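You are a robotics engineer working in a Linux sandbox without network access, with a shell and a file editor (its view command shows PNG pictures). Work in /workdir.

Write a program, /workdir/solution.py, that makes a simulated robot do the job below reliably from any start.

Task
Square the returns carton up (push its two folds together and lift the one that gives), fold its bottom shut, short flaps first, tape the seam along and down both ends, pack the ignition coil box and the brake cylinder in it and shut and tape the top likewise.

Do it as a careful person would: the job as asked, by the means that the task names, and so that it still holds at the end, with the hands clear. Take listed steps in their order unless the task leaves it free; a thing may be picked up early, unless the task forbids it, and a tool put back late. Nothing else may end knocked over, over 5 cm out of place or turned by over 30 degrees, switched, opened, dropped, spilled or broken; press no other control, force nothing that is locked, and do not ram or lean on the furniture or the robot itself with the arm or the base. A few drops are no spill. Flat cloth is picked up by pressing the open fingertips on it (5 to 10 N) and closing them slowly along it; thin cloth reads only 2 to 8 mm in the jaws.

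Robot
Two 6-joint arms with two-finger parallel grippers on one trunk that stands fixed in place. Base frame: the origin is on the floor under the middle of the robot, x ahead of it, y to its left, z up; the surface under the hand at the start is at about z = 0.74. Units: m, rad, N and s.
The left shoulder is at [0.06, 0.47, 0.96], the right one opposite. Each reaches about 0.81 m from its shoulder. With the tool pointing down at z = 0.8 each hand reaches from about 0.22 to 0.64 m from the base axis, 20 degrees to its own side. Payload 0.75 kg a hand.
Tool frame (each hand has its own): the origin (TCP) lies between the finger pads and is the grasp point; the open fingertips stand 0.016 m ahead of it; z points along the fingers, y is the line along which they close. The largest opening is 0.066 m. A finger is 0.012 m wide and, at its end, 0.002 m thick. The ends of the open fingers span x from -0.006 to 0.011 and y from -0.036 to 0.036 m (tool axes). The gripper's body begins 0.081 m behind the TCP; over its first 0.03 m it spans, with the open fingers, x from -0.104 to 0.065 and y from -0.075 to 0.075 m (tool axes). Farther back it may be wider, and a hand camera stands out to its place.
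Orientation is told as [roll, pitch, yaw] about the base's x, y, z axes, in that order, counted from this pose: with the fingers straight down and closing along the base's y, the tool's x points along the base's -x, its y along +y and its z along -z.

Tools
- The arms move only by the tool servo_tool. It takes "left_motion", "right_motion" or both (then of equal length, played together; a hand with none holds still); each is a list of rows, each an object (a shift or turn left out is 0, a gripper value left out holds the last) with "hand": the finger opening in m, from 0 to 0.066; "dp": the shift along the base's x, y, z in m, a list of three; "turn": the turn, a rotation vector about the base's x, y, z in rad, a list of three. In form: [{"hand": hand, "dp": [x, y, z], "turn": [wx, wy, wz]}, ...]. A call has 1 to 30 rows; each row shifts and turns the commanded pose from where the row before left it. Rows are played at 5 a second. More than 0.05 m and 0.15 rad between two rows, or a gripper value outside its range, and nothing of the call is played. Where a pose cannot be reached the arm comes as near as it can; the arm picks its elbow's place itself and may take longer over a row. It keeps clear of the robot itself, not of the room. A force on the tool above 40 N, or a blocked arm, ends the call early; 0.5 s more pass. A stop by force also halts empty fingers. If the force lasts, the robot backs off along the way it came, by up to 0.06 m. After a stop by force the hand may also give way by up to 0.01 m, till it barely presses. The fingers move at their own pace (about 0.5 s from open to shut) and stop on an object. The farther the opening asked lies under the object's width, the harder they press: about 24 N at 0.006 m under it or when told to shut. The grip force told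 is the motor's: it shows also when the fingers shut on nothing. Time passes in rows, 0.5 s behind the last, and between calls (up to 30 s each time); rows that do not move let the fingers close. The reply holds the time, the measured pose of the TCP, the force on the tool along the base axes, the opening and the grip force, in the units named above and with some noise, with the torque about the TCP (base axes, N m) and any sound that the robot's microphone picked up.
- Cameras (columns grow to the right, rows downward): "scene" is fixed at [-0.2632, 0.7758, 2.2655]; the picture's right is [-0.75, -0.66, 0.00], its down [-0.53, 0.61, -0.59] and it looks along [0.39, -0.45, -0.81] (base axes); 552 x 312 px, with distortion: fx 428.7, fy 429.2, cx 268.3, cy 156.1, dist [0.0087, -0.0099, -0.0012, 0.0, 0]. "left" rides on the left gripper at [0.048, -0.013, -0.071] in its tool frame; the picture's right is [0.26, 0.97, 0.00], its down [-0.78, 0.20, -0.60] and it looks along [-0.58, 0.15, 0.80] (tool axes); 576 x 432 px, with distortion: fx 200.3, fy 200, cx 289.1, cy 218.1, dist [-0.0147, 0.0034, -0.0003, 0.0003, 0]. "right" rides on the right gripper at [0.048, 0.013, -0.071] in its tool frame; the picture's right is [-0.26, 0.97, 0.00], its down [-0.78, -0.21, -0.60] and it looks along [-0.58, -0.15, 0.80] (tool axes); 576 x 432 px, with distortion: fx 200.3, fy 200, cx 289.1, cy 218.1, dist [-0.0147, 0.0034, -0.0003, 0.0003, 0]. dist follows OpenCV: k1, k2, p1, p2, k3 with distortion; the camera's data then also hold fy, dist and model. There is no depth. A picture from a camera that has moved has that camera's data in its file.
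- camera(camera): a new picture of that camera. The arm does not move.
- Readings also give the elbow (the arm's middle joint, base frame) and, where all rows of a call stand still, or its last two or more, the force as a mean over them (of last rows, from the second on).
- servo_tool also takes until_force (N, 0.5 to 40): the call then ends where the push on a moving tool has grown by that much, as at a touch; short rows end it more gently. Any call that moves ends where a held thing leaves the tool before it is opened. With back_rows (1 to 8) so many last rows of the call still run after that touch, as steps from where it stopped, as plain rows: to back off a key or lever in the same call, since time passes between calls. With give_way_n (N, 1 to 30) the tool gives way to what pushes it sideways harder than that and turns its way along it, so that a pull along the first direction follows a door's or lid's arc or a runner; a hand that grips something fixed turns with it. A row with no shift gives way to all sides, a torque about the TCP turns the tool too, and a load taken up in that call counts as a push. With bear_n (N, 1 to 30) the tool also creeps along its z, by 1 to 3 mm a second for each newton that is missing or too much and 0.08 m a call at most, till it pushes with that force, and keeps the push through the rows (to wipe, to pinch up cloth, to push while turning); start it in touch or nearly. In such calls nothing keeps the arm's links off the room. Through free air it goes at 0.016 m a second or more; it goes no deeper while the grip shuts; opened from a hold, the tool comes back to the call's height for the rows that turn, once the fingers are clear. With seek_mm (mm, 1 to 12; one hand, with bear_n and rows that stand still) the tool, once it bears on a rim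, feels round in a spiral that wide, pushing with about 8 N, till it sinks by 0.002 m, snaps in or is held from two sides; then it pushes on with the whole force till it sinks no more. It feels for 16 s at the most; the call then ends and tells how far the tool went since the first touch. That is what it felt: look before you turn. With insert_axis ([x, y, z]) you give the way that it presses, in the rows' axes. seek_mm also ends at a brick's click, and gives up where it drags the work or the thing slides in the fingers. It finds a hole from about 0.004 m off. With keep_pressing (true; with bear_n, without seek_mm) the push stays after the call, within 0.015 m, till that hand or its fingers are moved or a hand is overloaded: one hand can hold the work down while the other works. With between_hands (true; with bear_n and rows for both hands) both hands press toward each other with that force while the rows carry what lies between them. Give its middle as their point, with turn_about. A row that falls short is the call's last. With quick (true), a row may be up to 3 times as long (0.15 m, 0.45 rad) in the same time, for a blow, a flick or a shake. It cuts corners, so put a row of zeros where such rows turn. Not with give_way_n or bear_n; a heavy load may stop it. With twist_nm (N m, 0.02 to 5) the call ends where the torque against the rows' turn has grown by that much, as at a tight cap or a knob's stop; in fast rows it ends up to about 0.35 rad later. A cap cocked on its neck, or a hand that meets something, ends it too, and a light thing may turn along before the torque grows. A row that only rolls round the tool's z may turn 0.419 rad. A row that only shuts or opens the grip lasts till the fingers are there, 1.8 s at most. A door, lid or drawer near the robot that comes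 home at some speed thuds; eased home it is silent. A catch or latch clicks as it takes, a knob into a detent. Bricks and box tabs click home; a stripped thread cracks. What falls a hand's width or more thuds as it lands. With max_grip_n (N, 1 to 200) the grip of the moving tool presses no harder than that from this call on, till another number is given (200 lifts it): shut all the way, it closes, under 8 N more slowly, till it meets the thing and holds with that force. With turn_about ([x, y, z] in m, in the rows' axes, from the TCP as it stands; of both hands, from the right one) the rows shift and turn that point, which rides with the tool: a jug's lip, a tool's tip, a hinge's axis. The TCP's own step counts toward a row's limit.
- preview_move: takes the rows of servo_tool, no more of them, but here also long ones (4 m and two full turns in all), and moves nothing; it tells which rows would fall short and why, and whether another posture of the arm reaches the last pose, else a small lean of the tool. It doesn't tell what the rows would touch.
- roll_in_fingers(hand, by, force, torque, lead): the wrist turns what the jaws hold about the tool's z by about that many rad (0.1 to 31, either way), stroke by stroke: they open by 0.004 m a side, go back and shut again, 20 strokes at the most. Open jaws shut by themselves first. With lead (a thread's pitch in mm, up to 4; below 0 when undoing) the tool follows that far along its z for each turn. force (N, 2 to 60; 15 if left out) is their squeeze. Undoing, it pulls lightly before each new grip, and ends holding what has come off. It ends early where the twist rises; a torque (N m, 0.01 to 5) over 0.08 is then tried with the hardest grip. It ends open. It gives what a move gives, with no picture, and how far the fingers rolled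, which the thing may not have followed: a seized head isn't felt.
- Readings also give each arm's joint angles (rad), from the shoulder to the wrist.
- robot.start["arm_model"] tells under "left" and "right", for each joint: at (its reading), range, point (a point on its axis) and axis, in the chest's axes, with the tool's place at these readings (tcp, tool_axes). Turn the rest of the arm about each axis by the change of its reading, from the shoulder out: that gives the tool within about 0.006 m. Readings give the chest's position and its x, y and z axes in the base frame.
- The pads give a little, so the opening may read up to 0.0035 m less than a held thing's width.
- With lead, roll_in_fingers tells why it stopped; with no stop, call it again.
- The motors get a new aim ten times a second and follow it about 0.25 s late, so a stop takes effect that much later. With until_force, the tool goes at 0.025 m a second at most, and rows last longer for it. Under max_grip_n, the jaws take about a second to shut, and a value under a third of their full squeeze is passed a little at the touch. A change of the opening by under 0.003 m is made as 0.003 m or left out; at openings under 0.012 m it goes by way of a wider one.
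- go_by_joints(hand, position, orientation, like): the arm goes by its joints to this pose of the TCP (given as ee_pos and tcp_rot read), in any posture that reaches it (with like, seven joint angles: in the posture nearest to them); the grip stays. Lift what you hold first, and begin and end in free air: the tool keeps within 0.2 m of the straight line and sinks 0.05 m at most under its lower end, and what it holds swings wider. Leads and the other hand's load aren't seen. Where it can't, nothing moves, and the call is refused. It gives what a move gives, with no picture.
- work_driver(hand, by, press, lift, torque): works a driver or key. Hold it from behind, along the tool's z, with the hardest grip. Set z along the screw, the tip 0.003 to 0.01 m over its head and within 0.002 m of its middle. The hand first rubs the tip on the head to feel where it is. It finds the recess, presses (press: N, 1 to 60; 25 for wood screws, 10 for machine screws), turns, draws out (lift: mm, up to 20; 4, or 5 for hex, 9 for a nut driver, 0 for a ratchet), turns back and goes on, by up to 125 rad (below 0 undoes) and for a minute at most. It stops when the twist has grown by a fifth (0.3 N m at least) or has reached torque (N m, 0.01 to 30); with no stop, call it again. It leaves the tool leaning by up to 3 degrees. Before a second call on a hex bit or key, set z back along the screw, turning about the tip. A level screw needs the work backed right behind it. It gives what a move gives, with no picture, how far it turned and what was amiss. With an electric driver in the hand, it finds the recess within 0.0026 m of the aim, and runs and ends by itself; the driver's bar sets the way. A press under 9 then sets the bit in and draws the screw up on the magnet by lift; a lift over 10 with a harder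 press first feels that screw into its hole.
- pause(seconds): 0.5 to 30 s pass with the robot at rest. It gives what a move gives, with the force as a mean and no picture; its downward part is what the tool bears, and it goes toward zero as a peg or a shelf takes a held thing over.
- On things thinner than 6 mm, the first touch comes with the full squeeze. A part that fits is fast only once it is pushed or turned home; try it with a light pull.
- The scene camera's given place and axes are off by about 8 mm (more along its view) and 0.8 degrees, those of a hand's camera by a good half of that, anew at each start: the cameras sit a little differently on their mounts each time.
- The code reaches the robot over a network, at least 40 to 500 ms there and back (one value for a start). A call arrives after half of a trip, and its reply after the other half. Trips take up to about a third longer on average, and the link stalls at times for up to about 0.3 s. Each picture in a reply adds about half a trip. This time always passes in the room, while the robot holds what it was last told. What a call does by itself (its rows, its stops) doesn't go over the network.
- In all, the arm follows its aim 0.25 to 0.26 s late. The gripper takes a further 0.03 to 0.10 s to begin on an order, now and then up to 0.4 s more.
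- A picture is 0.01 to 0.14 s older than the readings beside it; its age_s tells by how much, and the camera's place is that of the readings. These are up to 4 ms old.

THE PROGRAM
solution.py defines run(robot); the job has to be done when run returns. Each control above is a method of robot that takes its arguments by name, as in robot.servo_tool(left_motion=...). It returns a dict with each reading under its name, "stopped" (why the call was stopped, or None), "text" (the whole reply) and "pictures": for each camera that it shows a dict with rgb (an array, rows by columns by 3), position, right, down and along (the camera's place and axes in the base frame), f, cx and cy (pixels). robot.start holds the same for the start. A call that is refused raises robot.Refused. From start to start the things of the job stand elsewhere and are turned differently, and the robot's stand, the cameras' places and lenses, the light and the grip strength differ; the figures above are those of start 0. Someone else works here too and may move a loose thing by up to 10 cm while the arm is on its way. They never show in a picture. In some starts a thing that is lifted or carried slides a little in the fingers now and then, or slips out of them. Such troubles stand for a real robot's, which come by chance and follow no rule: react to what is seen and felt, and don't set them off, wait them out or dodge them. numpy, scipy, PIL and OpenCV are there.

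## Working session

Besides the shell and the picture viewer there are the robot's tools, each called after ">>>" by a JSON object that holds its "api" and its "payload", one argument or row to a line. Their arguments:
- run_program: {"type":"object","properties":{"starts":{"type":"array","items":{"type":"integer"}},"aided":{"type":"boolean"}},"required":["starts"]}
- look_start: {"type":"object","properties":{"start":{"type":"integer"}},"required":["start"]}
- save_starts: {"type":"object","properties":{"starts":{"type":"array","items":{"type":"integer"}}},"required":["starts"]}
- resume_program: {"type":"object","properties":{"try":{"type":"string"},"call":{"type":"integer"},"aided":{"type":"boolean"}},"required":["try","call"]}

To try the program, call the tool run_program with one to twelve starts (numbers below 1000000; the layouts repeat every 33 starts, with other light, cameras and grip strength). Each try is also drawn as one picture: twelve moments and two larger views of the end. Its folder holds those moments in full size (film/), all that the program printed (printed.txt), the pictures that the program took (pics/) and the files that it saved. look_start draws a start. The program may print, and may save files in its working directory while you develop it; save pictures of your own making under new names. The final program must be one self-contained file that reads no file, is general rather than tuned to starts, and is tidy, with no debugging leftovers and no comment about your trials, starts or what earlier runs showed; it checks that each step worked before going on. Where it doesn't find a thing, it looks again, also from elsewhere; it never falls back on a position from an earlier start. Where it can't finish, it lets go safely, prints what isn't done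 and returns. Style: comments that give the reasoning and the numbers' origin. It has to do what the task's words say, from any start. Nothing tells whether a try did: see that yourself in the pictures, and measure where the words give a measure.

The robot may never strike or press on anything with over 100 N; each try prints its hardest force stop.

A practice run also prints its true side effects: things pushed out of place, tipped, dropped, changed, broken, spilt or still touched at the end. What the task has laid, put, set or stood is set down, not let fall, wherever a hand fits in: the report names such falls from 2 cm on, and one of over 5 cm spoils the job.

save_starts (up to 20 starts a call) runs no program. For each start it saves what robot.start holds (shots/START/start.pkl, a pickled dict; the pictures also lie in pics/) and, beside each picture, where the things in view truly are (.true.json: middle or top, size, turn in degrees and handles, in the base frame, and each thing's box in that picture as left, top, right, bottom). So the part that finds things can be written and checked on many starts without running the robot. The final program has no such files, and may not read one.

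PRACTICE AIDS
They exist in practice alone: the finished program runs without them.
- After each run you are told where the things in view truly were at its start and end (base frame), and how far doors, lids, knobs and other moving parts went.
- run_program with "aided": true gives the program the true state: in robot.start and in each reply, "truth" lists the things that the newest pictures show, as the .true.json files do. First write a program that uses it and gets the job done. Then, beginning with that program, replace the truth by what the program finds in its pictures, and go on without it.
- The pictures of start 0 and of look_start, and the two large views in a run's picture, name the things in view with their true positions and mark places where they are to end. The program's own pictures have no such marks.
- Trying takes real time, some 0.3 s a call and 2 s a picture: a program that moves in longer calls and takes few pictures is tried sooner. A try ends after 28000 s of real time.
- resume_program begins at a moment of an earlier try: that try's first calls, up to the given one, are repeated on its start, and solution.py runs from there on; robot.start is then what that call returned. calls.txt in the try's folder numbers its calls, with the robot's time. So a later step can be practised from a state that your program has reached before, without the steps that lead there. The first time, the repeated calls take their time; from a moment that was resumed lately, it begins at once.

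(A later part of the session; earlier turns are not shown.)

```bash
cd /workdir; cat src/p1_arm.py
```

```text
import itertools
import math
import re

import cv2
import numpy as np
from scipy.ndimage import map_coordinates
from scipy.optimize import minimize
from scipy.spatial.transform import Rotation

# ---------------------------------------------------------------------------------------------- geometry

rad, norm = np.radians, np.linalg.norm


def V(*values):
    return np.array(values, float)


X, Y, Z = np.eye(3)
DOWN = np.diag([-1., 1, -1])  # the tool's axes at roll = pitch = yaw = 0


def unit(v):
    return v / norm(v)


def turn(w):
    return cv2.Rodrigues(np.array(w, float))[0]


def turn_between(A, B):
    return Rotation.from_matrix(B @ A.T).as_rotvec()


def about(axis, degrees):
    return turn(axis * rad(degrees))


def heading(azimuth, elevation):
    """The unit vector with these angles in degrees: azimuth from x toward y, elevation upward."""
    a, e = rad(azimuth), rad(elevation)
    return V(math.cos(a) * math.cos(e), math.sin(a) * math.cos(e), math.sin(e))


def frame(z, x):
    """Axes with this z, and with an x as near to the given one as can be."""
    z = unit(z)
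    x = unit(x - z * (x @ z))
    return np.column_stack([x, np.cross(z, x), z])


def between(a, b, share):
    """A pose is a pair (place, axes)."""
    return a[0] + (b[0] - a[0]) * share, turn(turn_between(a[1], b[1]) * share) @ a[1]


def shifted(pose, shift):
    return pose[0] + shift, pose[1]


def backed(pose, distance):
    return shifted(pose, -distance * pose[1][:, 2])


def steps_needed(a, b, shift, angle):
    return int(max(norm(b[0] - a[0]) / shift, norm(turn_between(a[1], b[1])) / angle)) + 1


def stack(rows):
    return tuple(np.array(column) for column in zip(*rows))


def block(low, high):
    return (V(*low) + high) / 2, np.eye(3), (V(*high) - low) / 2


def box_distance(points, boxes):
    """From each point to each box. Boxes are (middles, axes, half sizes)."""
    middle, axes, half = boxes
    out = abs(np.einsum('nbi,bij->nbj', points[:, None] - middle, axes)) - half
    return norm(np.maximum(out, 0), axis=2) + np.minimum(out.max(2), 0)


class Trouble(Exception):
    """A step did not work; the text says what is not done."""


# ---------------------------------------------------------------------------------------------- one arm

LEFT, RIGHT = 'left', 'right'
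SIDE = {LEFT: 1, RIGHT: -1}
TIP, OPEN = .016, .066
# Link lengths and joint ranges as in robot.start['arm_model']. The third of the seven readings never moves.
UPPER, UPPER_BEND, FORE, HAND = math.hypot(.3, .05955), math.atan2(.05955, .3), .3, .1999
Q_MIN, Q_MAX = V(-3.054, -1.815, .035, -3.054, -1.832, -3.054), V(3.054, 1.221, 3.106, 3.054, 2.199, 3.054)


class Arm:
    """Kinematics. 'Told' poses are what the motors say; true ones include the errors found by calibrate()."""

    # How large the errors may be: joint zeros, shoulder shift and tilt, camera shift and turn on its mount.
    SPREAD = V(.012, .012, .012, .04, .02, .05, *[.004] * 3, *[.005] * 3, *[.005] * 3, *[.007] * 3)

    STIFFNESS = V(140, 280, 280, 110, 130, 50)  # N m a rad, from the forces read at known lags

    def __init__(self, hand):
        self.side = SIDE[hand]
        self.shoulder = V(.06, .47 * self.side, .96)
        self.error = np.zeros(18)

    def links(self, q):
        """The told TCP, tool axes, elbow and wrist."""
        m = -self.side
        base = turn(Z * m * q[0])
        elbow = self.shoulder + base @ V(math.sin(q[1] + UPPER_BEND), 0, math.cos(q[1] + UPPER_BEND)) * UPPER
        fore = base @ turn(Y * (q[1] + q[2]))
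        wrist = elbow + fore[:, 2] * FORE
        R = fore @ turn(Z * m * q[3]) @ turn(Y * q[4]) @ turn(Z * m * q[5])
        return wrist + R[:, 2] * HAND, R, elbow, wrist

    def told(self, q):
        return self.links(q)[:2]

    def true(self, q, error=None):
        e = self.error if error is None else error
        p, R = self.told(q + e[:6])
        tilt = turn(e[9:12])
        return self.shoulder + e[6:9] + tilt @ (p - self.shoulder), tilt @ R

    def camera(self, q, mount, error=None):
        e = self.error if error is None else error
        p, R = self.true(q, e)
        return p + R @ (mount[0] + e[12:15]), R @ turn(e[15:18]) @ mount[1]

    def joints(self, pose):
        """The readings that put the tool truly at this pose, or None. The wrist always stays bent the way it
        starts, as the servo cannot pass through a straight wrist."""
        m, back = -self.side, turn(-self.error[9:12])
        R = back @ pose[1]
        w = back @ (pose[0] - self.shoulder - self.error[6:9]) - R[:, 2] * HAND
        d = norm(w)
        if not .1 < d < UPPER + FORE - .002:
            return None
        swing, slope = math.atan2(w[1], w[0]), math.atan2(math.hypot(w[0], w[1]), w[2])
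        upper = slope - math.acos((UPPER ** 2 + d ** 2 - FORE ** 2) / (2 * UPPER * d))
        fore = slope + math.acos((FORE ** 2 + d ** 2 - UPPER ** 2) / (2 * FORE * d))
        W = (turn(Z * swing) @ turn(Y * fore)).T @ R
        q = V(m * swing, upper - UPPER_BEND, fore - upper + UPPER_BEND, m * math.atan2(W[1, 2], W[0, 2]),
              math.acos(np.clip(W[2, 2], -1, 1)), m * math.atan2(W[2, 1], -W[2, 0])) - self.error[:6]
        return q if (q > Q_MIN + .02).all() and (q < Q_MAX - .02).all() and q[2] > .4 and q[4] > .08 else None

    def give(self, q):
        """How far each joint sags below its command and how far friction lets it trail (rad). Both grow with
        the weight's lever; the factors are a fit of readings against commands in free air."""
        p, _, elbow, wrist = self.links(q)
        outward = heading(np.degrees(-self.side * q[0]), 0)
        e, w, t = ((point - self.shoulder) @ outward for point in (elbow, wrist, p))
        lever = .8 * e + 1.2 * w + .4 * t
        sag = V(0, .0223 * lever, .0168 * (w - e + .4 * (t - e)), 0, .0075 * (t - w), 0)
        return sag, V(.0028, .003 + .0127 * abs(lever), .0071, .0023, .0033, 0)

    def yielding(self, q, force, point):
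        """How far the joints' springs bend when the tool pushes with this force at this point of its own."""
        def place(q):
            p, R = self.told(q)
            return p + R @ point
        return (np.array([place(q + 1e-4 * d) for d in np.eye(6)]) - place(q)) @ force / 1e-4 / self.STIFFNESS

    def balls(self, q, width):
        """Balls (middles, radii) that fill the gripper and the forearm."""
        p, R = self.true(q)
        _, _, elbow, wrist = self.links(q + self.error[:6])
        rows = [(0, s * (width / 2 + y), z, r) for s in (1, -1)
                for y, z, r in ((0, .010, .006), (.003, -.004, .011), (.007, -.024, .018), (.01, -.055, .027))]
        rows += [(0, y, -.096, .022) for y in (-.056, -.02, .02, .056)] + [(0, 0, z, .04) for z in (-.13, -.17, -.21)]
        rows += [(-.045, 0, -.122, .034), (-.075, 0, -.122, .034), (.048, -.013 * self.side, -.09, .022)]
        rows = np.array(rows)
        fore = np.linspace(wrist, elbow, 7)[1:]
        return np.vstack([p + rows[:, :3] @ R.T, fore]), np.r_[rows[:, 3], [.045] * 6]


# ---------------------------------------------------------------------------------------------- both arms

class Hands:
    """Moves the tools along true poses. The servo takes steps from its last command, so that command is kept
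    here (sent), beside the pose that is wanted (aim). The joints are springs: the lag of the tool behind its
    aim tells how hard it presses, about 1.2 N a mm downward and 0.6 N a mm sideways."""

    def __init__(self, robot):
        self.robot, self.reply = robot, robot.start
        self.arm = {h: Arm(h) for h in SIDE}
        self.q, self.lead, self.sent, self.aim, self.push, self.heard = {}, {}, {}, {}, {}, ''
        self.holding = set()  # the hands that are meant to have something between their fingers
        self.nose = {h: Z * TIP for h in SIDE}  # the point that pushes, in the tool's axes
        self.burden = {h: (0 * Z, 0 * Z) for h in SIDE}  # the force that bears a held thing, and its middle
        for h in SIDE:
            self.take_over(h)

    def joints(self, h):
        return np.delete(self.reply[h + '_joint angles'], 2)

    def pose(self, h):
        return self.arm[h].true(self.joints(h))

    def width(self, h):
        return self.reply[h + '_width']

    def lag(self, h):
        return self.pose(h)[0] - self.aim[h][0]

    def take_over(self, h, stopped=False):
        """Goes on from where the arm is. A stop sets the command there too; else it lies above by the sag."""
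        arm, q = self.arm[h], self.joints(h)
        self.q[h], self.aim[h], self.lead[h], self.push[h] = q, self.pose(h), np.zeros(6), np.zeros(3)
        self.sent[h] = arm.told(q if stopped else q - arm.give(q)[0])

    def call(self, tool, **arguments):
        reply = getattr(self.robot, tool)(**arguments)
        if tool != 'camera':  # a picture comes without readings
            self.reply, self.heard = reply, self.heard + reply['text']
        return reply

    def commands(self, h, path, push):
        """For each pose the command that gets the tool there against sag and friction, while its push goes
        evenly over into the given one."""
        arm, q, lead, out = self.arm[h], self.q[h], self.lead[h], []
        for pose, force in zip(path, np.linspace(self.push[h], push, len(path) + 1)[1:]):
            new = arm.joints(pose)
            if new is None or abs(new - q).max() > 1.2:
                raise Trouble(f'the {h} hand cannot reach {np.round(pose[0], 2)}')
            sag, friction = arm.give(new)
            q, lead = new, np.clip(lead + 6 * (new - q), -friction, friction)
            bend = sum(arm.yielding(q, *load) for load in ((force, self.nose[h]), self.burden[h]) if load[0].any())
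            out.append((arm.told(q + lead - sag + bend), q, lead, pose, force))
        return out

    def send(self, commands, grip, options):
        """Sends the commands as rows within the servo's limits. The servo also stops where it thinks that a held
        thing has left the fingers; if they only brushed something, both hands take up their commands again."""
        rows, before = [dict(self.sent)], dict(self.sent)
        for i in range(len(next(iter(commands.values())))):
            last = rows[-1]
            n = max(steps_needed(last[h], commands[h][i], .048, .145) for h in commands)
            rows += [{h: between(last[h], commands[h][i], (k + 1) / n) for h in commands} for k in range(n)]
        for first in range(1, len(rows), 30):
            motions = {h + '_motion': [] for h in commands}
            for row, h in itertools.product(rows[first:first + 30], commands):
                motions[h + '_motion'].append({'dp': (row[h][0] - self.sent[h][0]).tolist(),
                                               'turn': turn_between(self.sent[h][1], row[h][1]).tolist()})
                self.sent[h] = row[h]
            for h in grip if first == 1 else ():
                motions[h + '_motion'][0]['hand'] = float(grip[h])
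            reply = self.call('servo_tool', **motions, **options)
            if reply['stopped'] or 'as far as the arm can' in reply['text']:
                kept = dict(self.aim), dict(self.push)
                for h in SIDE if reply['stopped'] else commands:
                    self.take_over(h, bool(reply['stopped']))
                left = re.search(r'row (\d+) \((\w+) hand\): the held thing left', reply['stopped'] or '')
                if not left or left[2] in self.holding:
                    raise Trouble(f"a move was cut short ({reply['stopped'] or 'out of reach'})")
                self.aim, self.push = kept
                rest = rows[min(first + int(left[1]) - 1, len(rows) - 1):]
                return self.send({h: [row.get(h, before[h]) for row in rest] for h in SIDE}, {}, options)

    def play(self, paths, grip=None, push=None, free=False, **options):
        """Plays the hands' paths in step. free says that they end touching nothing, so that what lag is left
        can be taken out of the next command."""
        count = max(map(len, paths.values()))
        push = {h: np.zeros(3) if free else self.push[h] for h in paths} | (push or {})
        plans = {h: self.commands(h, path + path[-1:] * (count - len(path)), push[h]) for h, path in paths.items()}
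        self.send({h: [entry[0] for entry in plan] for h, plan in plans.items()}, grip or {}, options)
        for h, plan in plans.items():
            _, self.q[h], self.lead[h], self.aim[h], self.push[h] = plan[-1]
        for h in paths if free else ():
            off = turn_between(self.aim[h][1], self.pose(h)[1])
            self.sent[h] = self.sent[h][0] + .7 * self.lag(h), turn(.7 * off) @ self.sent[h][1]

    def through(self, ways, step=.03, **options):
        """Straight lines through each hand's poses, at most step a row."""
        paths = {h: [self.aim[h]] for h in ways}
        for i in range(max(map(len, ways.values()))):
            ends = {h: (paths[h][-1], way[min(i, len(way) - 1)]) for h, way in ways.items()}
            n = max(steps_needed(a, b, step, min(.12, 8 * step)) for a, b in ends.values())
            for h, (a, b) in ends.items():
                paths[h] += [between(a, b, (k + 1) / n) for k in range(n)]
        self.play({h: path[1:] for h, path in paths.items()}, **options)

    def to(self, poses, step=.03, **options):
        self.through({h: [pose] for h, pose in poses.items()}, step, **options)

    def by(self, shifts, step=.03, **options):
        self.to({h: shifted(self.aim[h], shift) for h, shift in shifts.items()}, step, **options)

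    def hold(self, hands, rows=2, **options):
        self.play({h: [self.aim[h]] * rows for h in hands}, **options)

    def grip(self, widths, rows=3, **options):
        self.hold(widths, rows, grip=widths, **options)

    def press(self, push, rows=4):
        self.hold(push, rows, push=push)

    def touch(self, hands, direction=-Z, reach=.015):
        """Goes on in short steps till each tool stays behind, and makes that place its aim."""
        free = {h: self.lag(h) @ direction for h in hands}
        for _ in range(round(reach / .0025)):
            self.by({h: .0025 * direction for h in free})
            for h in [h for h in free if self.lag(h) @ direction < free[h] - .003]:
                self.aim[h] = shifted(self.aim[h], direction * (self.lag(h) @ direction))
                self.q[h] = self.arm[h].joints(self.aim[h])
                del free[h]
            if not free:
                return
        raise Trouble('a hand met nothing where it should have touched')

    def settle(self, hands, within=.001):
        """Takes out what lag friction has left in free air."""
        for _ in range(4):
            if max(norm(self.lag(h)) for h in hands) > within:
                self.hold(hands, 1, free=True)

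    def sweep(self, h, start, end):
        """Joint angles evenly from start to end, close enough for one row each."""
        n = 1 + int(abs(end - start).max() / .13)
        while True:
            qs = np.linspace(start, end, n + 1)
            poses = [self.arm[h].told(q) for q in qs]
            if all(steps_needed(a, b, .04, .135) == 1 for a, b in zip(poses, poses[1:])):
                return list(qs[1:])
            n += 1 + n // 5
```

```bash
cd /workdir; cat src/p2_eye.py src/p2b_things.py
```

```text
# ---------------------------------------------------------------------------------------------- pictures

TABLE = .74


class View:
    """A picture with its lens. Its pose is the camera's place and its axes right, down, along."""

    def __init__(self, picture):
        self.rgb = picture['rgb']
        self.size = V(*self.rgb.shape[1::-1])
        self.pose = V(*picture['position']), np.column_stack([picture[k] for k in ('right', 'down', 'along')])
        self.focus, self.centre = V(picture['f'], picture.get('fy', picture['f'])), V(picture['cx'], picture['cy'])
        self.distortion = V(*picture.get('dist', [0] * 5))
        self.hidden = []  # boxes that stand in the way
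        # Ratios of the colours do not change with the light. log(red / green) is about -0.3 on the table,
        # 0 on the robot and 0.25 on cardboard; log(red / blue) is -0.1, 0.1 and 0.7.
        r, g, b = np.log(cv2.GaussianBlur(self.rgb.astype(np.float32), (0, 0), .8) + 4).transpose(2, 0, 1)
        self.red, self.yellow, self.light = r - g, g - b, (r + g + b) / 3
        self.card = np.clip((self.red + .3) / .5, 0, 1) * np.clip((r - b + .05) / .5, 0, 1)

    def pixels(self, points, pose=None):
        p, R = pose or self.pose
        d = (points - p) @ R
        x, y = (d[..., i] / np.maximum(d[..., 2], 1e-3) for i in (0, 1))
        k1, k2, p1, p2, k3 = self.distortion
        r = np.minimum(x * x + y * y, 5)
        gain = 1 + r * (k1 + r * (k2 + r * k3))
        bent = [x * gain + 2 * p1 * x * y + p2 * r, y * gain + 2 * p2 * x * y + p1 * r]
        return np.stack(bent, -1) * self.focus + self.centre

    def rays(self, uv, pose=None):
        flat = cv2.undistortPoints(((uv - self.centre) / self.focus).reshape(-1, 1, 2), np.eye(3), self.distortion)
        d = np.c_[flat[:, 0], np.ones(len(uv))] @ (pose or self.pose)[1].T
        return d / norm(d, axis=1, keepdims=True)

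    def shows(self, uv, margin=5):
        return ((uv > margin) & (uv < self.size - 1 - margin)).all(-1)

    def paint(self, solids, shrink):
        """A picture, shrunk by that much, of convex solids (points, number), with the nearer ones on top."""
        picture, (eye, R) = np.zeros((self.size[::-1] // shrink).astype(int), np.uint8), self.pose
        for points, number in sorted(solids, key=lambda solid: -norm(solid[0].mean(0) - eye)):
            if ((points - eye) @ R[:, 2]).max() > .01:
                uv = np.clip((self.pixels(points) + .5) / shrink - .5, -2000, 2000)
                cv2.fillConvexPoly(picture, cv2.convexHull(np.int32(uv * 8)), number, shift=3)
        return picture

    def gains(self, colour, shrink):
        """From 1 where the picture has this colour to -1 where not; 0 where something stands in the way."""
        image = cv2.resize(np.clip(colour(self), -1, 1), np.int32(self.size // shrink), interpolation=cv2.INTER_AREA)
        return image * (self.paint([(corners(box), 1) for box in self.hidden], shrink) == 0)


def corners(box):
    return box[0] + (V(*itertools.product((-1, 1), repeat=3)) * box[2]) @ box[1].T


class Match:
    """Scores solids (points, colour) by the pixels of their colours that they cover in the views."""

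    def __init__(self, views, colours, shrink):
        self.views, self.shrink, self.numbers = views, shrink, {c: i + 1 for i, c in enumerate(colours)}
        self.gains = [[view.gains(colour, shrink) for colour in colours] for view in views]

    def covered(self, solids):
        solids = [(points, self.numbers.get(colour, 0)) for points, colour in solids]
        return np.concatenate([gain[picture == i + 1] for view, gains in zip(self.views, self.gains)
                               for picture in [view.paint(solids, self.shrink)] for i, gain in enumerate(gains)])

    def best(self, solids, x, steps, span=0):
        """The x for which solids(x) score most, and that score: first on a grid within span, then by simplex."""
        def loss(k):
            return -self.covered(solids(x + steps * k)).sum()

        k = V(*min(itertools.product(*(np.arange(-n, n + 1) for n in np.floor(span / steps + 1e-6))), key=loss))
        for size in (.5, -.25):
            simplex = k + size * np.eye(len(x) + 1, len(x))
            k = minimize(loss, k, method='Nelder-Mead', options=dict(initial_simplex=simplex, xatol=.03, fatol=1e9)).x
        return x + steps * k, -loss(k)


def sample(image, uv):
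    return map_coordinates(image, [uv[..., 1], uv[..., 0]], order=1, mode='nearest')


def cast(origin, rays, boxes):
    """How far each ray goes till it meets one of the boxes, and that face's outward normal."""
    middle, axes, half = boxes
    start, d = np.einsum('bi,bij->bj', origin - middle, axes), np.einsum('ni,bij->nbj', rays, axes) + 1e-9
    enter = -start / d - half / abs(d)
    t = enter.max(2)
    t = np.where((t < (-start / d + half / abs(d)).min(2)) & (t > 0), t, np.inf)
    i, box = np.arange(len(rays)), t.argmin(1)
    axis = enter[i, box].argmax(1)
    return t[i, box], -axes[box, :, axis] * np.sign(d[i, box, axis])[:, None]


def edge_points(halves):
    """Points every 11 mm along the boxes' long edges: the box, the place in shares of its half sizes, the axis."""
    return stack([(box, np.roll([t, a, b], axis), axis) for box, half in enumerate(halves)
                  for axis in np.flatnonzero(half > .011)
                  for t in np.linspace(-1, 1, 2 * int(half[axis] / .0055) + 1)[1::2]
                  for a in (1, -1) for b in (1, -1)])


def located(boxes, points, chosen):
    box, share = points[0][chosen], points[1][chosen]
    return boxes[0][box] + np.einsum('nij,nj->ni', boxes[1][box], share * boxes[2][box])


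def outline(view, pose, boxes, points):
    """The edge points that should show, their outward normals in the picture, and whether the room is behind
    them (else it is a board that faces another way)."""
    (box, share, axis), eye = points, pose[0]
    i = np.arange(len(box))
    P, R = located(boxes, points, i), boxes[1][box]
    one, other = (R[i, :, (axis + k) % 3] * share[i, (axis + k) % 3, None] for k in (1, 2))
    uv = view.pixels(P, pose)
    rim = ((eye - P) * one).sum(1) * ((eye - P) * other).sum(1) < 0
    k = np.flatnonzero(rim & view.shows(uv) & ((P - eye) @ pose[1][:, 2] > .03))
    if not len(k):
        return k, np.zeros((0, 2)), np.zeros(0, bool)
    P, uv = P[k], uv[k]
    normal = (view.pixels(P + 1e-3 * R[k, :, axis[k]], pose) - uv)[:, ::-1] * V(1, -1)
    normal *= np.sign(((view.pixels(P + 1e-4 * (one + other)[k], pose) - uv) * normal).sum(1))[:, None]
    normal /= norm(normal, axis=1, keepdims=True) + 1e-12
    depth = norm(P - eye, axis=1)
    within, beside, beyond = (cast(eye, view.rays(uv + step * normal, pose), boxes) for step in (-4, 1, 4))
    free = np.isinf(beside[0]) & np.isinf(beyond[0])
    crease = np.isfinite(within[0] + beside[0] + beyond[0]) & ((within[1] * beyond[1]).sum(1) < .8)
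    keep = (free | crease) & (cast(eye, (P - eye) / depth[:, None], boxes)[0] > depth - .0015)
    for step in (-5, 5) if view.hidden else ():
        keep &= cast(eye, view.rays(uv + step * normal, pose), stack(view.hidden))[0] > depth + .03
    return k[keep], normal[keep], free[keep]


def find_edges(view, uv, normal, free, reach):
    """How far out along each normal the edge really lies, and how well it shows (0: not at all). Against the
    room the cardboard's colour ends there; against another board the brightness changes."""
    steps = np.arange(-reach - 3., reach + 4)
    line, aside = uv[:, None] + steps[:, None] * normal[:, None], V(-1, 1) * normal[:, None, ::-1]
    card, light = (sum(sample(image, line + k * aside) for k in (-2, 0, 2)) / 3 for image in (view.card, view.light))
    fall = (card[:, :-6] + card[:, 1:-5] + 2 * card[:, 2:-4] - 2 * card[:, 4:-2] - card[:, 5:-1] - card[:, 6:]) / 4
    change = 4 * abs(light[:, 2:-4] - light[:, 4:-2]) * (np.minimum(card[:, :-6], card[:, 6:]) > .5)
    score, steps = np.where(free[:, None], fall, np.minimum(change, .5 + .1 * change)), steps[3:-3]
    i, j = np.arange(len(uv)), np.clip((score * (1 - .3 * (steps / reach) ** 2)).argmax(1), 1, len(steps) - 2)
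    before, peak, after = score[i, j - 1], score[i, j], score[i, j + 1]
    found = (peak >= np.maximum(before, after)) & (peak > .18)
    fine = found * .5 * (before - after) / np.minimum(before - 2 * peak + after, -1e-6)
    return steps[j] + fine, found * np.minimum(2 * peak, 1) * np.where(free, 1, .5)


def track(views, scene, guess, spread, reaches):
    """Fits scene(x) -> (boxes, the views' poses) to the edges in the views, looking for them within fewer pixels
    each round. The guess counts as right to within spread. Gives x, its uncertainty, and for each view whether
    each point of the outline against the room was found within 1.5 pixels."""
    x, points = guess.copy(), edge_points(scene(guess)[0][2])

    def misses(x):
        boxes, poses = scene(x)
        return [((view.pixels(located(boxes, points, k), pose) - uv) * normal).sum(1)
                for view, pose, (k, normal, uv, _, _) in zip(views, poses, edges)]

    for reach in reaches:
        (boxes, poses), edges = scene(x), []
        for view, pose in zip(views, poses):
            k, normal, free = outline(view, pose, boxes, points)
            uv = view.pixels(located(boxes, points, k), pose)
            offset, weight = find_edges(view, uv, normal, free, reach)
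            edges.append((k, normal, uv + offset[:, None] * normal, weight * (free | (reach <= 6)), free))
        weight, miss, step = np.concatenate([e[3] for e in edges]), np.concatenate(misses(x)), 0 * x
        J = np.column_stack([(np.concatenate(misses(x + 1e-3 * d)) - miss) / 1e-3 for d in np.diag(spread)])
        for scale in np.geomspace(reach / 2, max(.7, reach / 8), 5):  # Geman-McClure: far misses count little
            w = weight / (1 + ((miss + J @ step) / scale) ** 2) ** 2 / (2 + scale ** 2)
            information = J.T @ (w[:, None] * J) + np.eye(len(x))
            step = -np.linalg.solve(information, J.T @ (w * miss) + (x - guess) / spread)
        x = x + step * spread
    hits = [((abs(miss) < 1.5) & (e[3] > 0))[e[4]] for miss, e in zip(misses(x), edges)]
    TRACE(views, scene(x), points, edges, misses(x))
    return x, np.sqrt(np.diag(np.linalg.inv(information))) * spread, hits


# ---------------------------------------------------------------------------------------------- the carton

# Inside length and width, thickness of the board, length of a flap, half the height of a wall; and how far
# the hinges of the long and the short flaps lie from the middle.
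LONG, SHORT, BOARD, FLAP, HALF = .24, .17, .004, .085, .0505
HINGE = (.051, .047)
FAR, R_END, NEAR, L_END = range(4)  # the walls of the standing carton; lying, the first is on the table


def cardboard(view):
    return 4 * view.card - 2.4


class Carton:
    """Four walls on a parallelogram, and a flap on both ends of each. The state is x, y, z of the middle, yaw,
    the angle at the folds (90 when square) and the angles of the flaps at the lower or near end and at the upper
    or far end (0 in line with the wall, 90 shut), in m and degrees."""

    def __init__(self, x, y, yaw, standing=False, fold=2., lower=0, upper=0):
        self.standing = standing
        self.state = V(x, y, TABLE + HINGE[0] + FLAP * math.cos(rad(np.max(lower))), yaw, fold, *[0] * 8)
        self.state[5:9], self.state[9:] = lower, upper
        if np.min(lower) > 80:
            self.state[2] = TABLE + HINGE[0] + BOARD / 2

    def pose(self, state=None):
        """The middle, and axes that are the base's turned by the yaw."""
        x, y, z, yaw, fold = (self.state if state is None else state)[:5]
        return V(x, y, z if self.standing else TABLE + BOARD + SHORT / 2 * math.sin(rad(fold))), about(Z, yaw)

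    def boards(self, state=None):
        state = self.state if state is None else state
        fold, flaps = rad(state[4]), rad(state[5:]).reshape(2, 4)
        rise = SHORT / 2 * V(0, -math.cos(fold), math.sin(fold))
        corners, out = [Y * LONG / 2 - rise, -Y * LONG / 2 - rise, -Y * LONG / 2 + rise, Y * LONG / 2 + rise], []
        for i in range(4):
            a, b = corners[i], corners[(i + 1) % 4]
            half, along = norm(b - a) / 2, unit(b - a)
            normal = V(0, -along[2], along[1])
            middle = (a + b + normal * BOARD) / 2
            out.append((middle, (X, along, normal), (HALF, half, BOARD / 2)))
            for end, angle in zip((-X, X), flaps[:, i]):
                u, n = end * math.cos(angle) - normal * math.sin(angle), end * math.sin(angle) + normal * math.cos(angle)
                out.append((middle + end * HINGE[i % 2] + u * FLAP / 2, (u, along, n),
                            (FLAP / 2, half - (.001, .003)[i % 2], BOARD / 2)))
        (middle, axes, half), (p, R) = stack(out), self.pose(state)
        R = R @ about(Y, -90) if self.standing else R
        return p + middle @ R.T, R @ axes.transpose(0, 2, 1), half

    def search(self, views, span, folds=None):
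        """Moves the model, within span (m, m, degrees), to where it covers most cardboard and least else."""
        match, found = Match(views, [cardboard], 4), []

        def solids(d):
            return [(p + V(d[0], d[1], 0) + (points - p) @ about(Z, d[2]).T, cardboard) for points in boards]

        for self.state[4] in folds or self.state[4:5].copy():
            boards, p = [corners(box) for box in zip(*self.boards())], self.pose()[0]
            found.append((*match.best(solids, np.zeros(3), V(.05, .05, 20), V(*span)), self.state[4]))
        shift, _, self.state[4] = max(found, key=lambda entry: entry[1])
        self.state[[0, 1, 3]] += shift

    def fit(self, views, spread, slack=(.0015, .003), reaches=(14, 10, 6, 4, 3, 3)):
        """Fits the state to the views' edges; each camera may be off by slack (m, rad). Gives the share of the
        outline that was found, and the number of points found."""
        def scene(x):
            errors = x[13:].reshape(-1, 6)
            return self.boards(x[:13]), [(v.pose[0] + e[:3], turn(e[3:]) @ v.pose[1]) for v, e in zip(views, errors)]

        x, doubt, hits = track(views, scene, np.r_[self.state, np.zeros(6 * len(views))],
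                               np.r_[np.maximum(spread, 1e-6), np.tile(np.repeat(slack, 3), len(views))], reaches)
        self.state, self.doubt, hits = x[:13], doubt[:13], np.concatenate(hits)
        return hits.sum() / max(len(hits), 1), hits.sum()


# ---------------------------------------------------------------------------------------------- the other things

def red(view):
    return np.minimum((view.red - .35) / .15, (.55 - view.yellow) / .15)


def orange(view):
    return np.minimum(view.red / .2, (view.yellow - .35) / .15)


def blue(view):
    return (-.15 - view.yellow) / .15


def rounded(low, high, radius):
    """Points round a box with rounded edges."""
    ball = [unit(V(*d)) for d in itertools.product((-1, 0, 1), repeat=3) if any(d)]
    return (corners(block(V(*low) + radius, V(*high) - radius))[:, None] + radius * np.array(ball)).reshape(-1, 3)


def cylinder(start, end, radius):
    R = frame(V(*end) - start, V(.1, .2, .3))
    return np.array([V(*p) + radius * R @ heading(a, 0) for p in (start, end) for a in range(0, 360, 15)])


def placed(pose, solids):
    return [(pose[0] + points @ pose[1].T, colour) for points, colour in solids]


def on_table(x, y, yaw, height=0.):
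    return V(x, y, TABLE + height), about(Z, yaw)


class Thing:
    """Lies on the table at its spot (x, y, yaw). Its solids are told in its own frame, that high above the table."""

    def __init__(self, name, height, solids):
        self.name, self.height, self.solids, self.spot = name, height, solids, None
        self.colours = list(dict.fromkeys(colour for _, colour in solids if colour))

    def pose(self, spot=None):
        return on_table(*(self.spot if spot is None else spot), self.height)

    def box(self):
        points, (p, R) = np.vstack([points for points, _ in self.solids]), self.pose()
        middle, _, half = block(points.min(0), points.max(0))
        return p + R @ middle, R, half

    def locate(self, views, near, span):
        """Finds it within span of that spot. Gives how well its colours show there, from -1 to 1."""
        def solids(spot):
            return placed(self.pose(spot), self.solids)

        spot, _ = Match(views, self.colours, 4).best(solids, V(*near), V(.03, .03, 20), V(*span))
        fine = Match(views, self.colours, 1)
        self.spot, _ = fine.best(solids, spot, V(.008, .008, 4))
        gains = fine.covered(solids(self.spot))
        return gains.sum() / (abs(gains).sum() + 300)


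# The tape gun's frame: x along the handle to the front, y toward the roll, z along the roll's axis, away from the
# side plate on which the gun lies.
ROLLER, ROLLER_RADIUS = V(.234, -.033, 0), .012
GUN = [(rounded((-.06, -.011, -.018), (.06, .011, .018), .007), red),
       (cylinder((.131, .027, -.024), (.131, .027, .026), .053), orange),
       (cylinder((.131, .027, .026), (.131, .027, .027), .036), red),
       (cylinder(ROLLER - .026 * Z, ROLLER + .026 * Z, ROLLER_RADIUS), None),
       (corners(block((.054, -.014, -.029), (.1, .04, -.026))), None),
       (V(*[(*corner, z) for corner in ((.1, -.014), (.1, .04), (.14, .04), (.24, -.02), (.24, -.04))
            for z in (-.029, -.026)]), None)]
```

```bash
cd /workdir; cat src/p3_base.py src/p4_job.py
```

```text
# ---------------------------------------------------------------------------------------------- moving and looking

TABLE_TOP = block((-1, -2, 0), (2, 2, TABLE))
PLATFORM = block((-.4, -.56, .78), (.185, .56, .85))  # the robot's own deck overhangs the table
POSTS = [block((0, y - .06, .85), (.12, y + .06, 1)) for y in (.47, -.47)]  # the arms' feet
PARK = {h: (V(.35, .42 * side, 1.09), DOWN) for h, side in SIDE.items()}


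class Workplace(Hands):
    """Knows what stands around, finds clear ways through it, and takes pictures."""

    def __init__(self, robot):
        super().__init__(robot)
        self.carton = None
        self.things = {}  # name: box
        self.gun = Thing('tape gun', .029, GUN)
        self.load = {h: np.zeros((0, 4)) for h in SIDE}  # balls that fill what a hand holds, in the tool's axes
        # Till they are seen, the leaflet is taken to stand as near as leaves room for the flat carton.
        self.things['leaflet'] = V(.55, -.15, .87), about(Y, 35), V(.015, .4, .165)

    def room(self, carton=True):
        boxes = [TABLE_TOP, PLATFORM, *POSTS, *self.things.values()]
        return stack(boxes + (list(zip(*self.carton.boards())) if carton and self.carton else []))

    def balls(self, h, q, width=None):
        middles, radii = self.arm[h].balls(q, self.width(h) if width is None else width)
        p, R = self.arm[h].true(q)
        return np.vstack([middles, p + self.load[h][:, :3] @ R.T]), np.r_[radii, self.load[h][:, 3]]

    def clearance(self, h, width=None, carton=True):
        """A function that tells how far the arm at joint angles q is from the room and from the other arm."""
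        other = LEFT if h == RIGHT else RIGHT
        room, (others, sizes) = self.room(carton), self.balls(other, self.joints(other))

        def gap(q):
            middles, radii = self.balls(h, q, width)
            apart = (norm(middles[:, None] - others, axis=2) - sizes).min(1) - .01
            return (np.minimum(box_distance(middles, room).min(1), apart) - radii).min()
        return gap

    def travel(self, h, pose, width=None, margin=.025):
        """Goes to the pose by the joints, by way of up to two raised poses if the direct way is not clear."""
        arm, gap = self.arm[h], self.clearance(h, None if width is None else max(width, self.width(h)))
        start, goal = self.q[h], arm.joints(pose)
        if goal is None:
            raise Trouble(f'the {h} hand cannot reach {np.round(pose[0], 2)}')
        ends = [(arm.true(q)[0], gap(q)) for q in (start, goal)]

        def clear(a, b):  # near an end the way may be as tight as the end itself
            return all(gap(q) > min(margin, *(g - .003 + .2 * norm(arm.true(q)[0] - p) for p, g in ends))
                       for q in self.sweep(h, a, b))

        def raised(pose):
            poses = [shifted(backed(pose, back), Z * up + Y * SIDE[h] * out)
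                     for back, up, out in itertools.product((0, .06), (0, .06, .13, .22), (0, .12))]
            return [q for q in map(arm.joints, poses[1:] + [PARK[h]]) if q is not None and gap(q) > margin]

        ways = [[start, goal]]
        if not clear(start, goal):
            firsts = [start] + [q for q in raised(self.aim[h]) if clear(start, q)]
            lasts = [goal] + [q for q in raised(pose) if clear(q, goal)]
            park = arm.joints(PARK[h])
            ways = [[start, a, *c, b, goal] for a in firsts for b in lasts for c in ([], [park])]
            ways.sort(key=lambda way: norm(np.diff(way, axis=0) * V(2, 2, 2, 1, 1, .5), axis=1).sum())
        for way in ways:
            if all(clear(a, b) for a, b in zip(way[1:-2], way[2:-1])):
                path = [q for a, b in zip(way, way[1:]) if a is not b for q in self.sweep(h, a, b)]
                return self.play({h: [arm.true(q) for q in path + [goal]]},
                                 grip=None if width is None else {h: width}, free=True)
        raise Trouble(f'no clear way for the {h} hand to {np.round(pose[0], 2)}')

    def hiding(self, camera):
        """Boxes that hold the parts of the robot that the camera may see."""
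        boxes = [PLATFORM, *POSTS]
        for h, arm in self.arm.items():
            q, (p, R), spare = self.joints(h), self.pose(h), .001 if h == camera else .008
            parts = [((0, s * (self.width(h) / 2 + half[1] - .003), z), half) for s in (1, -1) for z, half in (
                (.008, (.011, .005, .01)), (-.01, (.017, .009, .01)), (-.03, (.025, .013, .011)), (-.06, (.03, .016, .02)))]
            parts += [(ball[:3], [.85 * ball[3]] * 3) for ball in self.load[h]]
            if h != camera:
                parts += [((0, 0, -.096), (.024, .077, .017)), ((-.02, 0, -.15), (.085, .035, .075))]
                _, _, elbow, wrist = arm.links(q)
                boxes += [((a + b) / 2, frame(b - a, V(.1, .2, 1)), V(.05, .05, norm(b - a) / 2 + .04))
                          for a, b in ((elbow, wrist), (arm.shoulder, elbow))]
            boxes += [(p + R @ V(*middle), R, V(*half) + spare) for middle, half in parts]
        return boxes

    def picture(self, camera):
        view = View(self.call('camera', camera=camera)['pictures'][camera])
        view.hidden = self.hiding(camera)
        if camera in SIDE:
            view.hand, view.q = camera, self.joints(camera)
            p, R = self.arm[camera].told(view.q)
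            view.mount = R.T @ (view.pose[0] - p), R.T @ view.pose[1]
            view.pose = self.arm[camera].camera(view.q, view.mount)
        return view

    def viewpoints(self, h, target, distances, elevations, azimuths=range(0, 360, 30)):
        """Joint angles, clear of everything, that put the target in the half of the picture that the fingers
        leave free: that is 12 degrees off the tool's axis, seen from the camera."""
        gap, out = self.clearance(h, 0), []
        for distance, elevation, azimuth, roll in itertools.product(distances, elevations, azimuths, range(0, 360, 40)):
            R = frame(-heading(azimuth, elevation), heading(azimuth + 90, 0)) @ about(Z, roll) @ about(Y, 12)
            q = self.arm[h].joints((target + distance * heading(azimuth, elevation) - R @ V(.048, 0, -.071), R))
            if q is not None and q[4] > .3 and .6 < q[2] < 2.6 and q[1] > -.8 and abs(q[5]) < 2.7 and abs(q[3]) < 1.8 and gap(q) > .04:
                out.append(q)
        return out

    def find_flat_carton(self):
        """Looks from above in two ways, with the other arm out of the fixed camera's way."""
        for h in SIDE:
            self.travel(h, PARK[h], 0)
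        views = [self.picture('scene')]
        for place, lean in ((V(.3, -.17, 1.13), 0), (V(.33, -.2, 1.13), -22)):
            self.travel(RIGHT, (place, about(Y, lean) @ DOWN))
            views.append(self.picture(RIGHT))
        self.carton = Carton(.38, -.2, 0)
        self.carton.search(views, (.2, .25, 40))

    def calibrate(self):
        """Finds each arm's errors from ten pictures of the flat carton, taken in postures as unlike as can be.
        That brings the hands from 2 to 6 degrees off to within about 2 mm."""
        views = []
        for h in (RIGHT, LEFT):
            choice = np.array(self.viewpoints(h, self.carton.pose()[0], (.27, .35, .46), (48, 62, 78)))
            choice, weights = choice[[self.arm[h].true(q)[0][2] > .9 for q in choice]], V(1.5, 1.5, 1.5, 1.5, 1.5, .7)
            chosen = [choice[norm(choice - self.q[h], axis=1).argmin()]]
            while len(chosen) < 10:
                chosen.append(choice[norm((choice[:, None] - chosen) * weights, axis=2).min(1).argmax()])
            while chosen:
                q = chosen.pop(int(np.argmin(norm(chosen - self.q[h], axis=1))))
                self.travel(h, self.arm[h].true(q))
                views.append(self.picture(h))
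            self.travel(h, PARK[h])

        def scene(x):
            state, errors = self.carton.state.copy(), dict(zip(SIDE, x[3:].reshape(2, -1)))
            state[[0, 1, 3]] = x[:3]
            return self.carton.boards(state), [self.arm[v.hand].camera(v.q, v.mount, errors[v.hand]) for v in views]

        x, _, hits = track(views, scene, np.r_[self.carton.state[[0, 1, 3]], np.zeros(36)],
                           np.r_[.03, .03, 6, Arm.SPREAD, Arm.SPREAD], (36, 28, 20, 14, 8, 5, 3, 3))
        LOG('calib', [(int(h.sum()), len(h)) for h in hits], x[:3], *np.round(x[3:].reshape(2, -1) * 1000).astype(int))
        if sum(h.sum() < .5 * len(h) for h in hits) > 1:
            return False
        self.carton.state[[0, 1, 3]] = x[:3]
        for h, error in zip(SIDE, x[3:].reshape(2, -1)):
            self.arm[h].error = error
            self.aim[h] = self.arm[h].true(self.q[h])
        return True


# ---------------------------------------------------------------------------------------------- the carton's tube

def tip_at(origin, point, R):
    """The tool's pose with the end of its fingers at this point and these axes, both told in a thing's frame."""
    p, F = origin
    return backed((p + F @ point, F @ R), TIP)


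class Tube(Workplace):

    def look(self, h, target, azimuth, elevation, distance=.33):
        """A picture from about this direction."""
        choice = self.viewpoints(h, target, (distance, distance + .08), (elevation - 10, elevation, elevation + 12),
                                 range(azimuth - 50, azimuth + 51, 25))
        wish = target + distance * heading(azimuth, elevation)

        def cost(q):
            p, R = self.arm[h].true(q)
            return 10 * norm(p + R @ V(.048, 0, -.071) - wish) + .3 * norm(q - self.q[h]) + abs(R[2, 1])
        self.travel(h, self.arm[h].true(min(choice, key=cost)), 0)
        return self.picture(h)

    def see_lying(self, folds=(2,)):
        c = self.carton
        views = [self.look(h, c.pose()[0], 180 - 40 * SIDE[h], 55, .36) for h in (RIGHT, LEFT)]
        c.search(views, (.1, .1, 0), folds)
        return c.fit(views, V(.01, .01, 0, 3, 5 * (len(folds) > 1), *[1] * 8))

    def see_standing(self, spread=3):
        c = self.carton
        views = [self.look(h, c.pose()[0] + Z * .05, 180 - 50 * SIDE[h], 48, .33) for h in (RIGHT, LEFT)]
        c.search(views, (.05, .05, 0))
        return c.fit(views, V(.01, .01, .002, 3, 4, *[1] * 4, *[spread] * 4))

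    def drag_flat(self, goal):
        """Slides the flat carton with the open fingertips on its middle. It slides on the table at 0.55 times
        the load; the fingers grip it better than that."""
        down = about(Y, -15) @ DOWN
        start, end = (tip_at(on_table(*spot), Z * .014, down) for spot in (self.carton.state[[0, 1, 3]], goal))
        self.travel(RIGHT, shifted(start, Z * .05), OPEN)
        self.to({RIGHT: shifted(start, Z * .006)}, .008)
        self.touch([RIGHT])
        end[0][2] = self.aim[RIGHT][0][2]
        self.press({RIGHT: 5 * unit(end[0] - start[0]) - 10 * Z})
        self.to({RIGHT: end}, .01)
        self.press({RIGHT: -3 * Z})
        self.by({RIGHT: Z * .06}, .015, free=True)
        self.carton.state[[0, 1, 3]] = goal

    def folds(self):
        """A frame on the table at the lying carton's left fold, and where in it the right fold is at an angle."""
        p, R = self.carton.pose()
        origin = V(*p[:2], TABLE) + R @ Y * (LONG + SHORT * math.cos(rad(self.carton.state[4]))) / 2, R
        return origin, lambda angle: V(0, -LONG - SHORT * math.cos(rad(angle)), BOARD + SHORT * math.sin(rad(angle)))

    def set_fold(self, origin, angle):
        self.carton.state[:2] = (origin[0] - origin[1] @ Y * (LONG + SHORT * math.cos(rad(angle))) / 2)[:2]
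        self.carton.state[4] = angle

    def fingertips_down(self, origin, places):
        """Sets shut fingertips on the table just outside these places; gives their poses moved in to the places."""
        poses = {h: tip_at(origin, place, frame(heading(-90 * SIDE[h], -50), -X)) for h, place in places.items()}
        out = {h: SIDE[h] * origin[1][:, 1] for h in places}
        for h in places:
            self.travel(h, shifted(poses[h], .012 * out[h] + .04 * Z), 0)
        self.to({h: shifted(poses[h], .008 * out[h] + .006 * Z) for h in places}, .006)
        self.touch(places)
        return {h: (V(*poses[h][0][:2], self.aim[h][0][2]), poses[h][1]) for h in places}

    def open_flat(self, height=.0084, force=22):
        """Pushes the two folds together and lifts the right one, which gives. The push has a lever of only
        3.5 mm on the creases, so it must go into the lower board on the left and the upper one on the right."""
        origin, fold = self.folds()
        R = origin[1]
        poses = self.fingertips_down(origin, {LEFT: Y * .003, RIGHT: Y * (fold(2)[1] - .003)})

        def lifted(angle):
            return shifted(poses[RIGHT], Z * height + R @ (fold(angle) - fold(2)))

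        self.to({LEFT: shifted(poses[LEFT], R @ V(0, .004, .001)), RIGHT: shifted(lifted(2), -.004 * R[:, 1])}, .003,
                free=True)
        self.settle([RIGHT])
        for angle, push in ((2, 3), (2, 10), (3, force), (12, force), (25, .6 * force), (40, 6), (55, 4), (70, 3), (85, 3)):
            self.to({LEFT: poses[LEFT], RIGHT: lifted(angle)}, .006, push={h: -push * SIDE[h] * R[:, 1] for h in SIDE})
        self.hold([RIGHT], 20)
        self.through({RIGHT: [shifted(lifted(a), -.004 * Z) for a in (70, 55, 40, 28)]}, .008, push={RIGHT: 0 * Z})
        self.by({h: R @ V(0, .04 * SIDE[h], .01) for h in SIDE}, .01, free=True)
        self.by({h: Z * .08 for h in SIDE}, free=True)
        self.set_fold(origin, 25)

    def overfold(self):
        """The creases spring back by about 45 degrees, so the tube is folded on to its stop at 135. The open jaws
        straddle the right fold and press the tube on the table, since the left hand has to make way."""
        origin, fold = self.folds()
        R, start = origin[1], self.carton.state[4]

        def straddle(angle, back=0.):
            axes, half = frame(heading(90, -max(45, angle / 2)), -X), rad(max(angle, 90) / 2)
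            depth = OPEN / 2 / math.tan(half) - BOARD / math.sin(half)
            return tip_at(origin, fold(angle) + (depth - back) * axes[:, 2], axes)

        stop = self.fingertips_down(origin, {LEFT: Y * .005})[LEFT]
        self.to({LEFT: shifted(stop, Z * .001)}, .003)
        self.travel(RIGHT, straddle(start, .07), OPEN)
        self.to({RIGHT: straddle(start, .01)}, .01, free=True)
        self.through({RIGHT: [straddle(a, .005) for a in np.linspace(start, max(start, 75), 5)]}, .008, push={RIGHT: 3 * R[:, 1]})
        self.through({RIGHT: [straddle(a) for a in (85, 92)]}, .006, push={RIGHT: R[:, 1] - 8 * Z})
        self.by({LEFT: R @ V(0, .04, .04)}, .02, free=True)
        self.by({LEFT: R @ V(0, .1, .1)}, free=True)
        self.through({RIGHT: [straddle(a) for a in (105, 115, 125, 135)]}, .006, push={RIGHT: 2 * R[:, 1] - 10 * Z})
        self.hold([RIGHT], 25)
        self.through({RIGHT: [straddle(a) for a in (125, 115, 105, 97)]}, .006, push={RIGHT: -3 * Z})
        self.to({RIGHT: straddle(88, .01)}, .004, free=True)
        self.to({RIGHT: straddle(88, .08)}, .015, free=True)
        self.set_fold(origin, 88)

    def carry(self, spot, angle=0):
        """Takes the carton between both hands by its end walls, turns it by the angle about its long axis (at 90
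        the side that faces the robot goes up) and stands it on the spot. The open fingertips of a hand lie 66 mm
        apart on a wall, so friction turns the carton with them. Near the table the hands lean about that line,
        by less than the 15 degrees up to which the fingertips grip."""
        c = self.carton
        p, R = c.pose()
        flip = abs(angle) == 180
        new = Carton(*spot, True, c.state[4], *((c.state[9:], c.state[5:9]) if flip else (c.state[5:9], c.state[9:])))
        goal, up = new.pose()[0], -Z if flip else Z  # what is up at the low end of the way

        def hands(middle, yaw, turned, lean=0, out=0.):
            origin = middle, about(Z, yaw) @ about(Y, turned)
            return {h: tip_at(origin, .022 * up + Y * side * (LONG / 2 + BOARD + out),
                              about(X, side * lean) @ frame(-Y * side, -up)) for h, side in SIDE.items()}

        def squeeze(yaw):
            return {h: -9 * side * heading(yaw + 90, 0) for h, side in SIDE.items()}

        yaw, high = c.state[3], TABLE + .2 if angle else p[2] + .006
        lean = (12, 12) if not angle else (12, -12) if flip else (12, 0)
        for h, pose in hands(p + Z * .01, yaw, 0, lean[0], .04).items():
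            self.travel(h, pose, OPEN)
        self.to(hands(p - Z * .005, yaw, 0, lean[0], .008), .01, free=True)
        self.to(hands(p, yaw, 0, lean[0]), .002, push=squeeze(yaw))
        self.to(hands(V(*p[:2], high), yaw, 0, 0 if angle else 12), .012)
        for share in np.linspace(0, 1, 4)[1:]:
            now = yaw + share * (spot[2] - yaw)
            self.to(hands(V(*(p + share * (goal - p))[:2], high), now, share * angle, 0 if angle else 12), .015,
                    push=squeeze(now))
        self.to(hands(goal + Z * (.015 if angle else .005), spot[2], angle, lean[1]), .01)
        self.to(hands(goal - Z * .004, spot[2], angle, lean[1]), .003)
        self.to(hands(goal, spot[2], angle, lean[1], .01), .003, free=True)
        self.to(hands(goal + Z * .02, spot[2], angle, lean[1], .05), .015, free=True)
        self.carton = new
```

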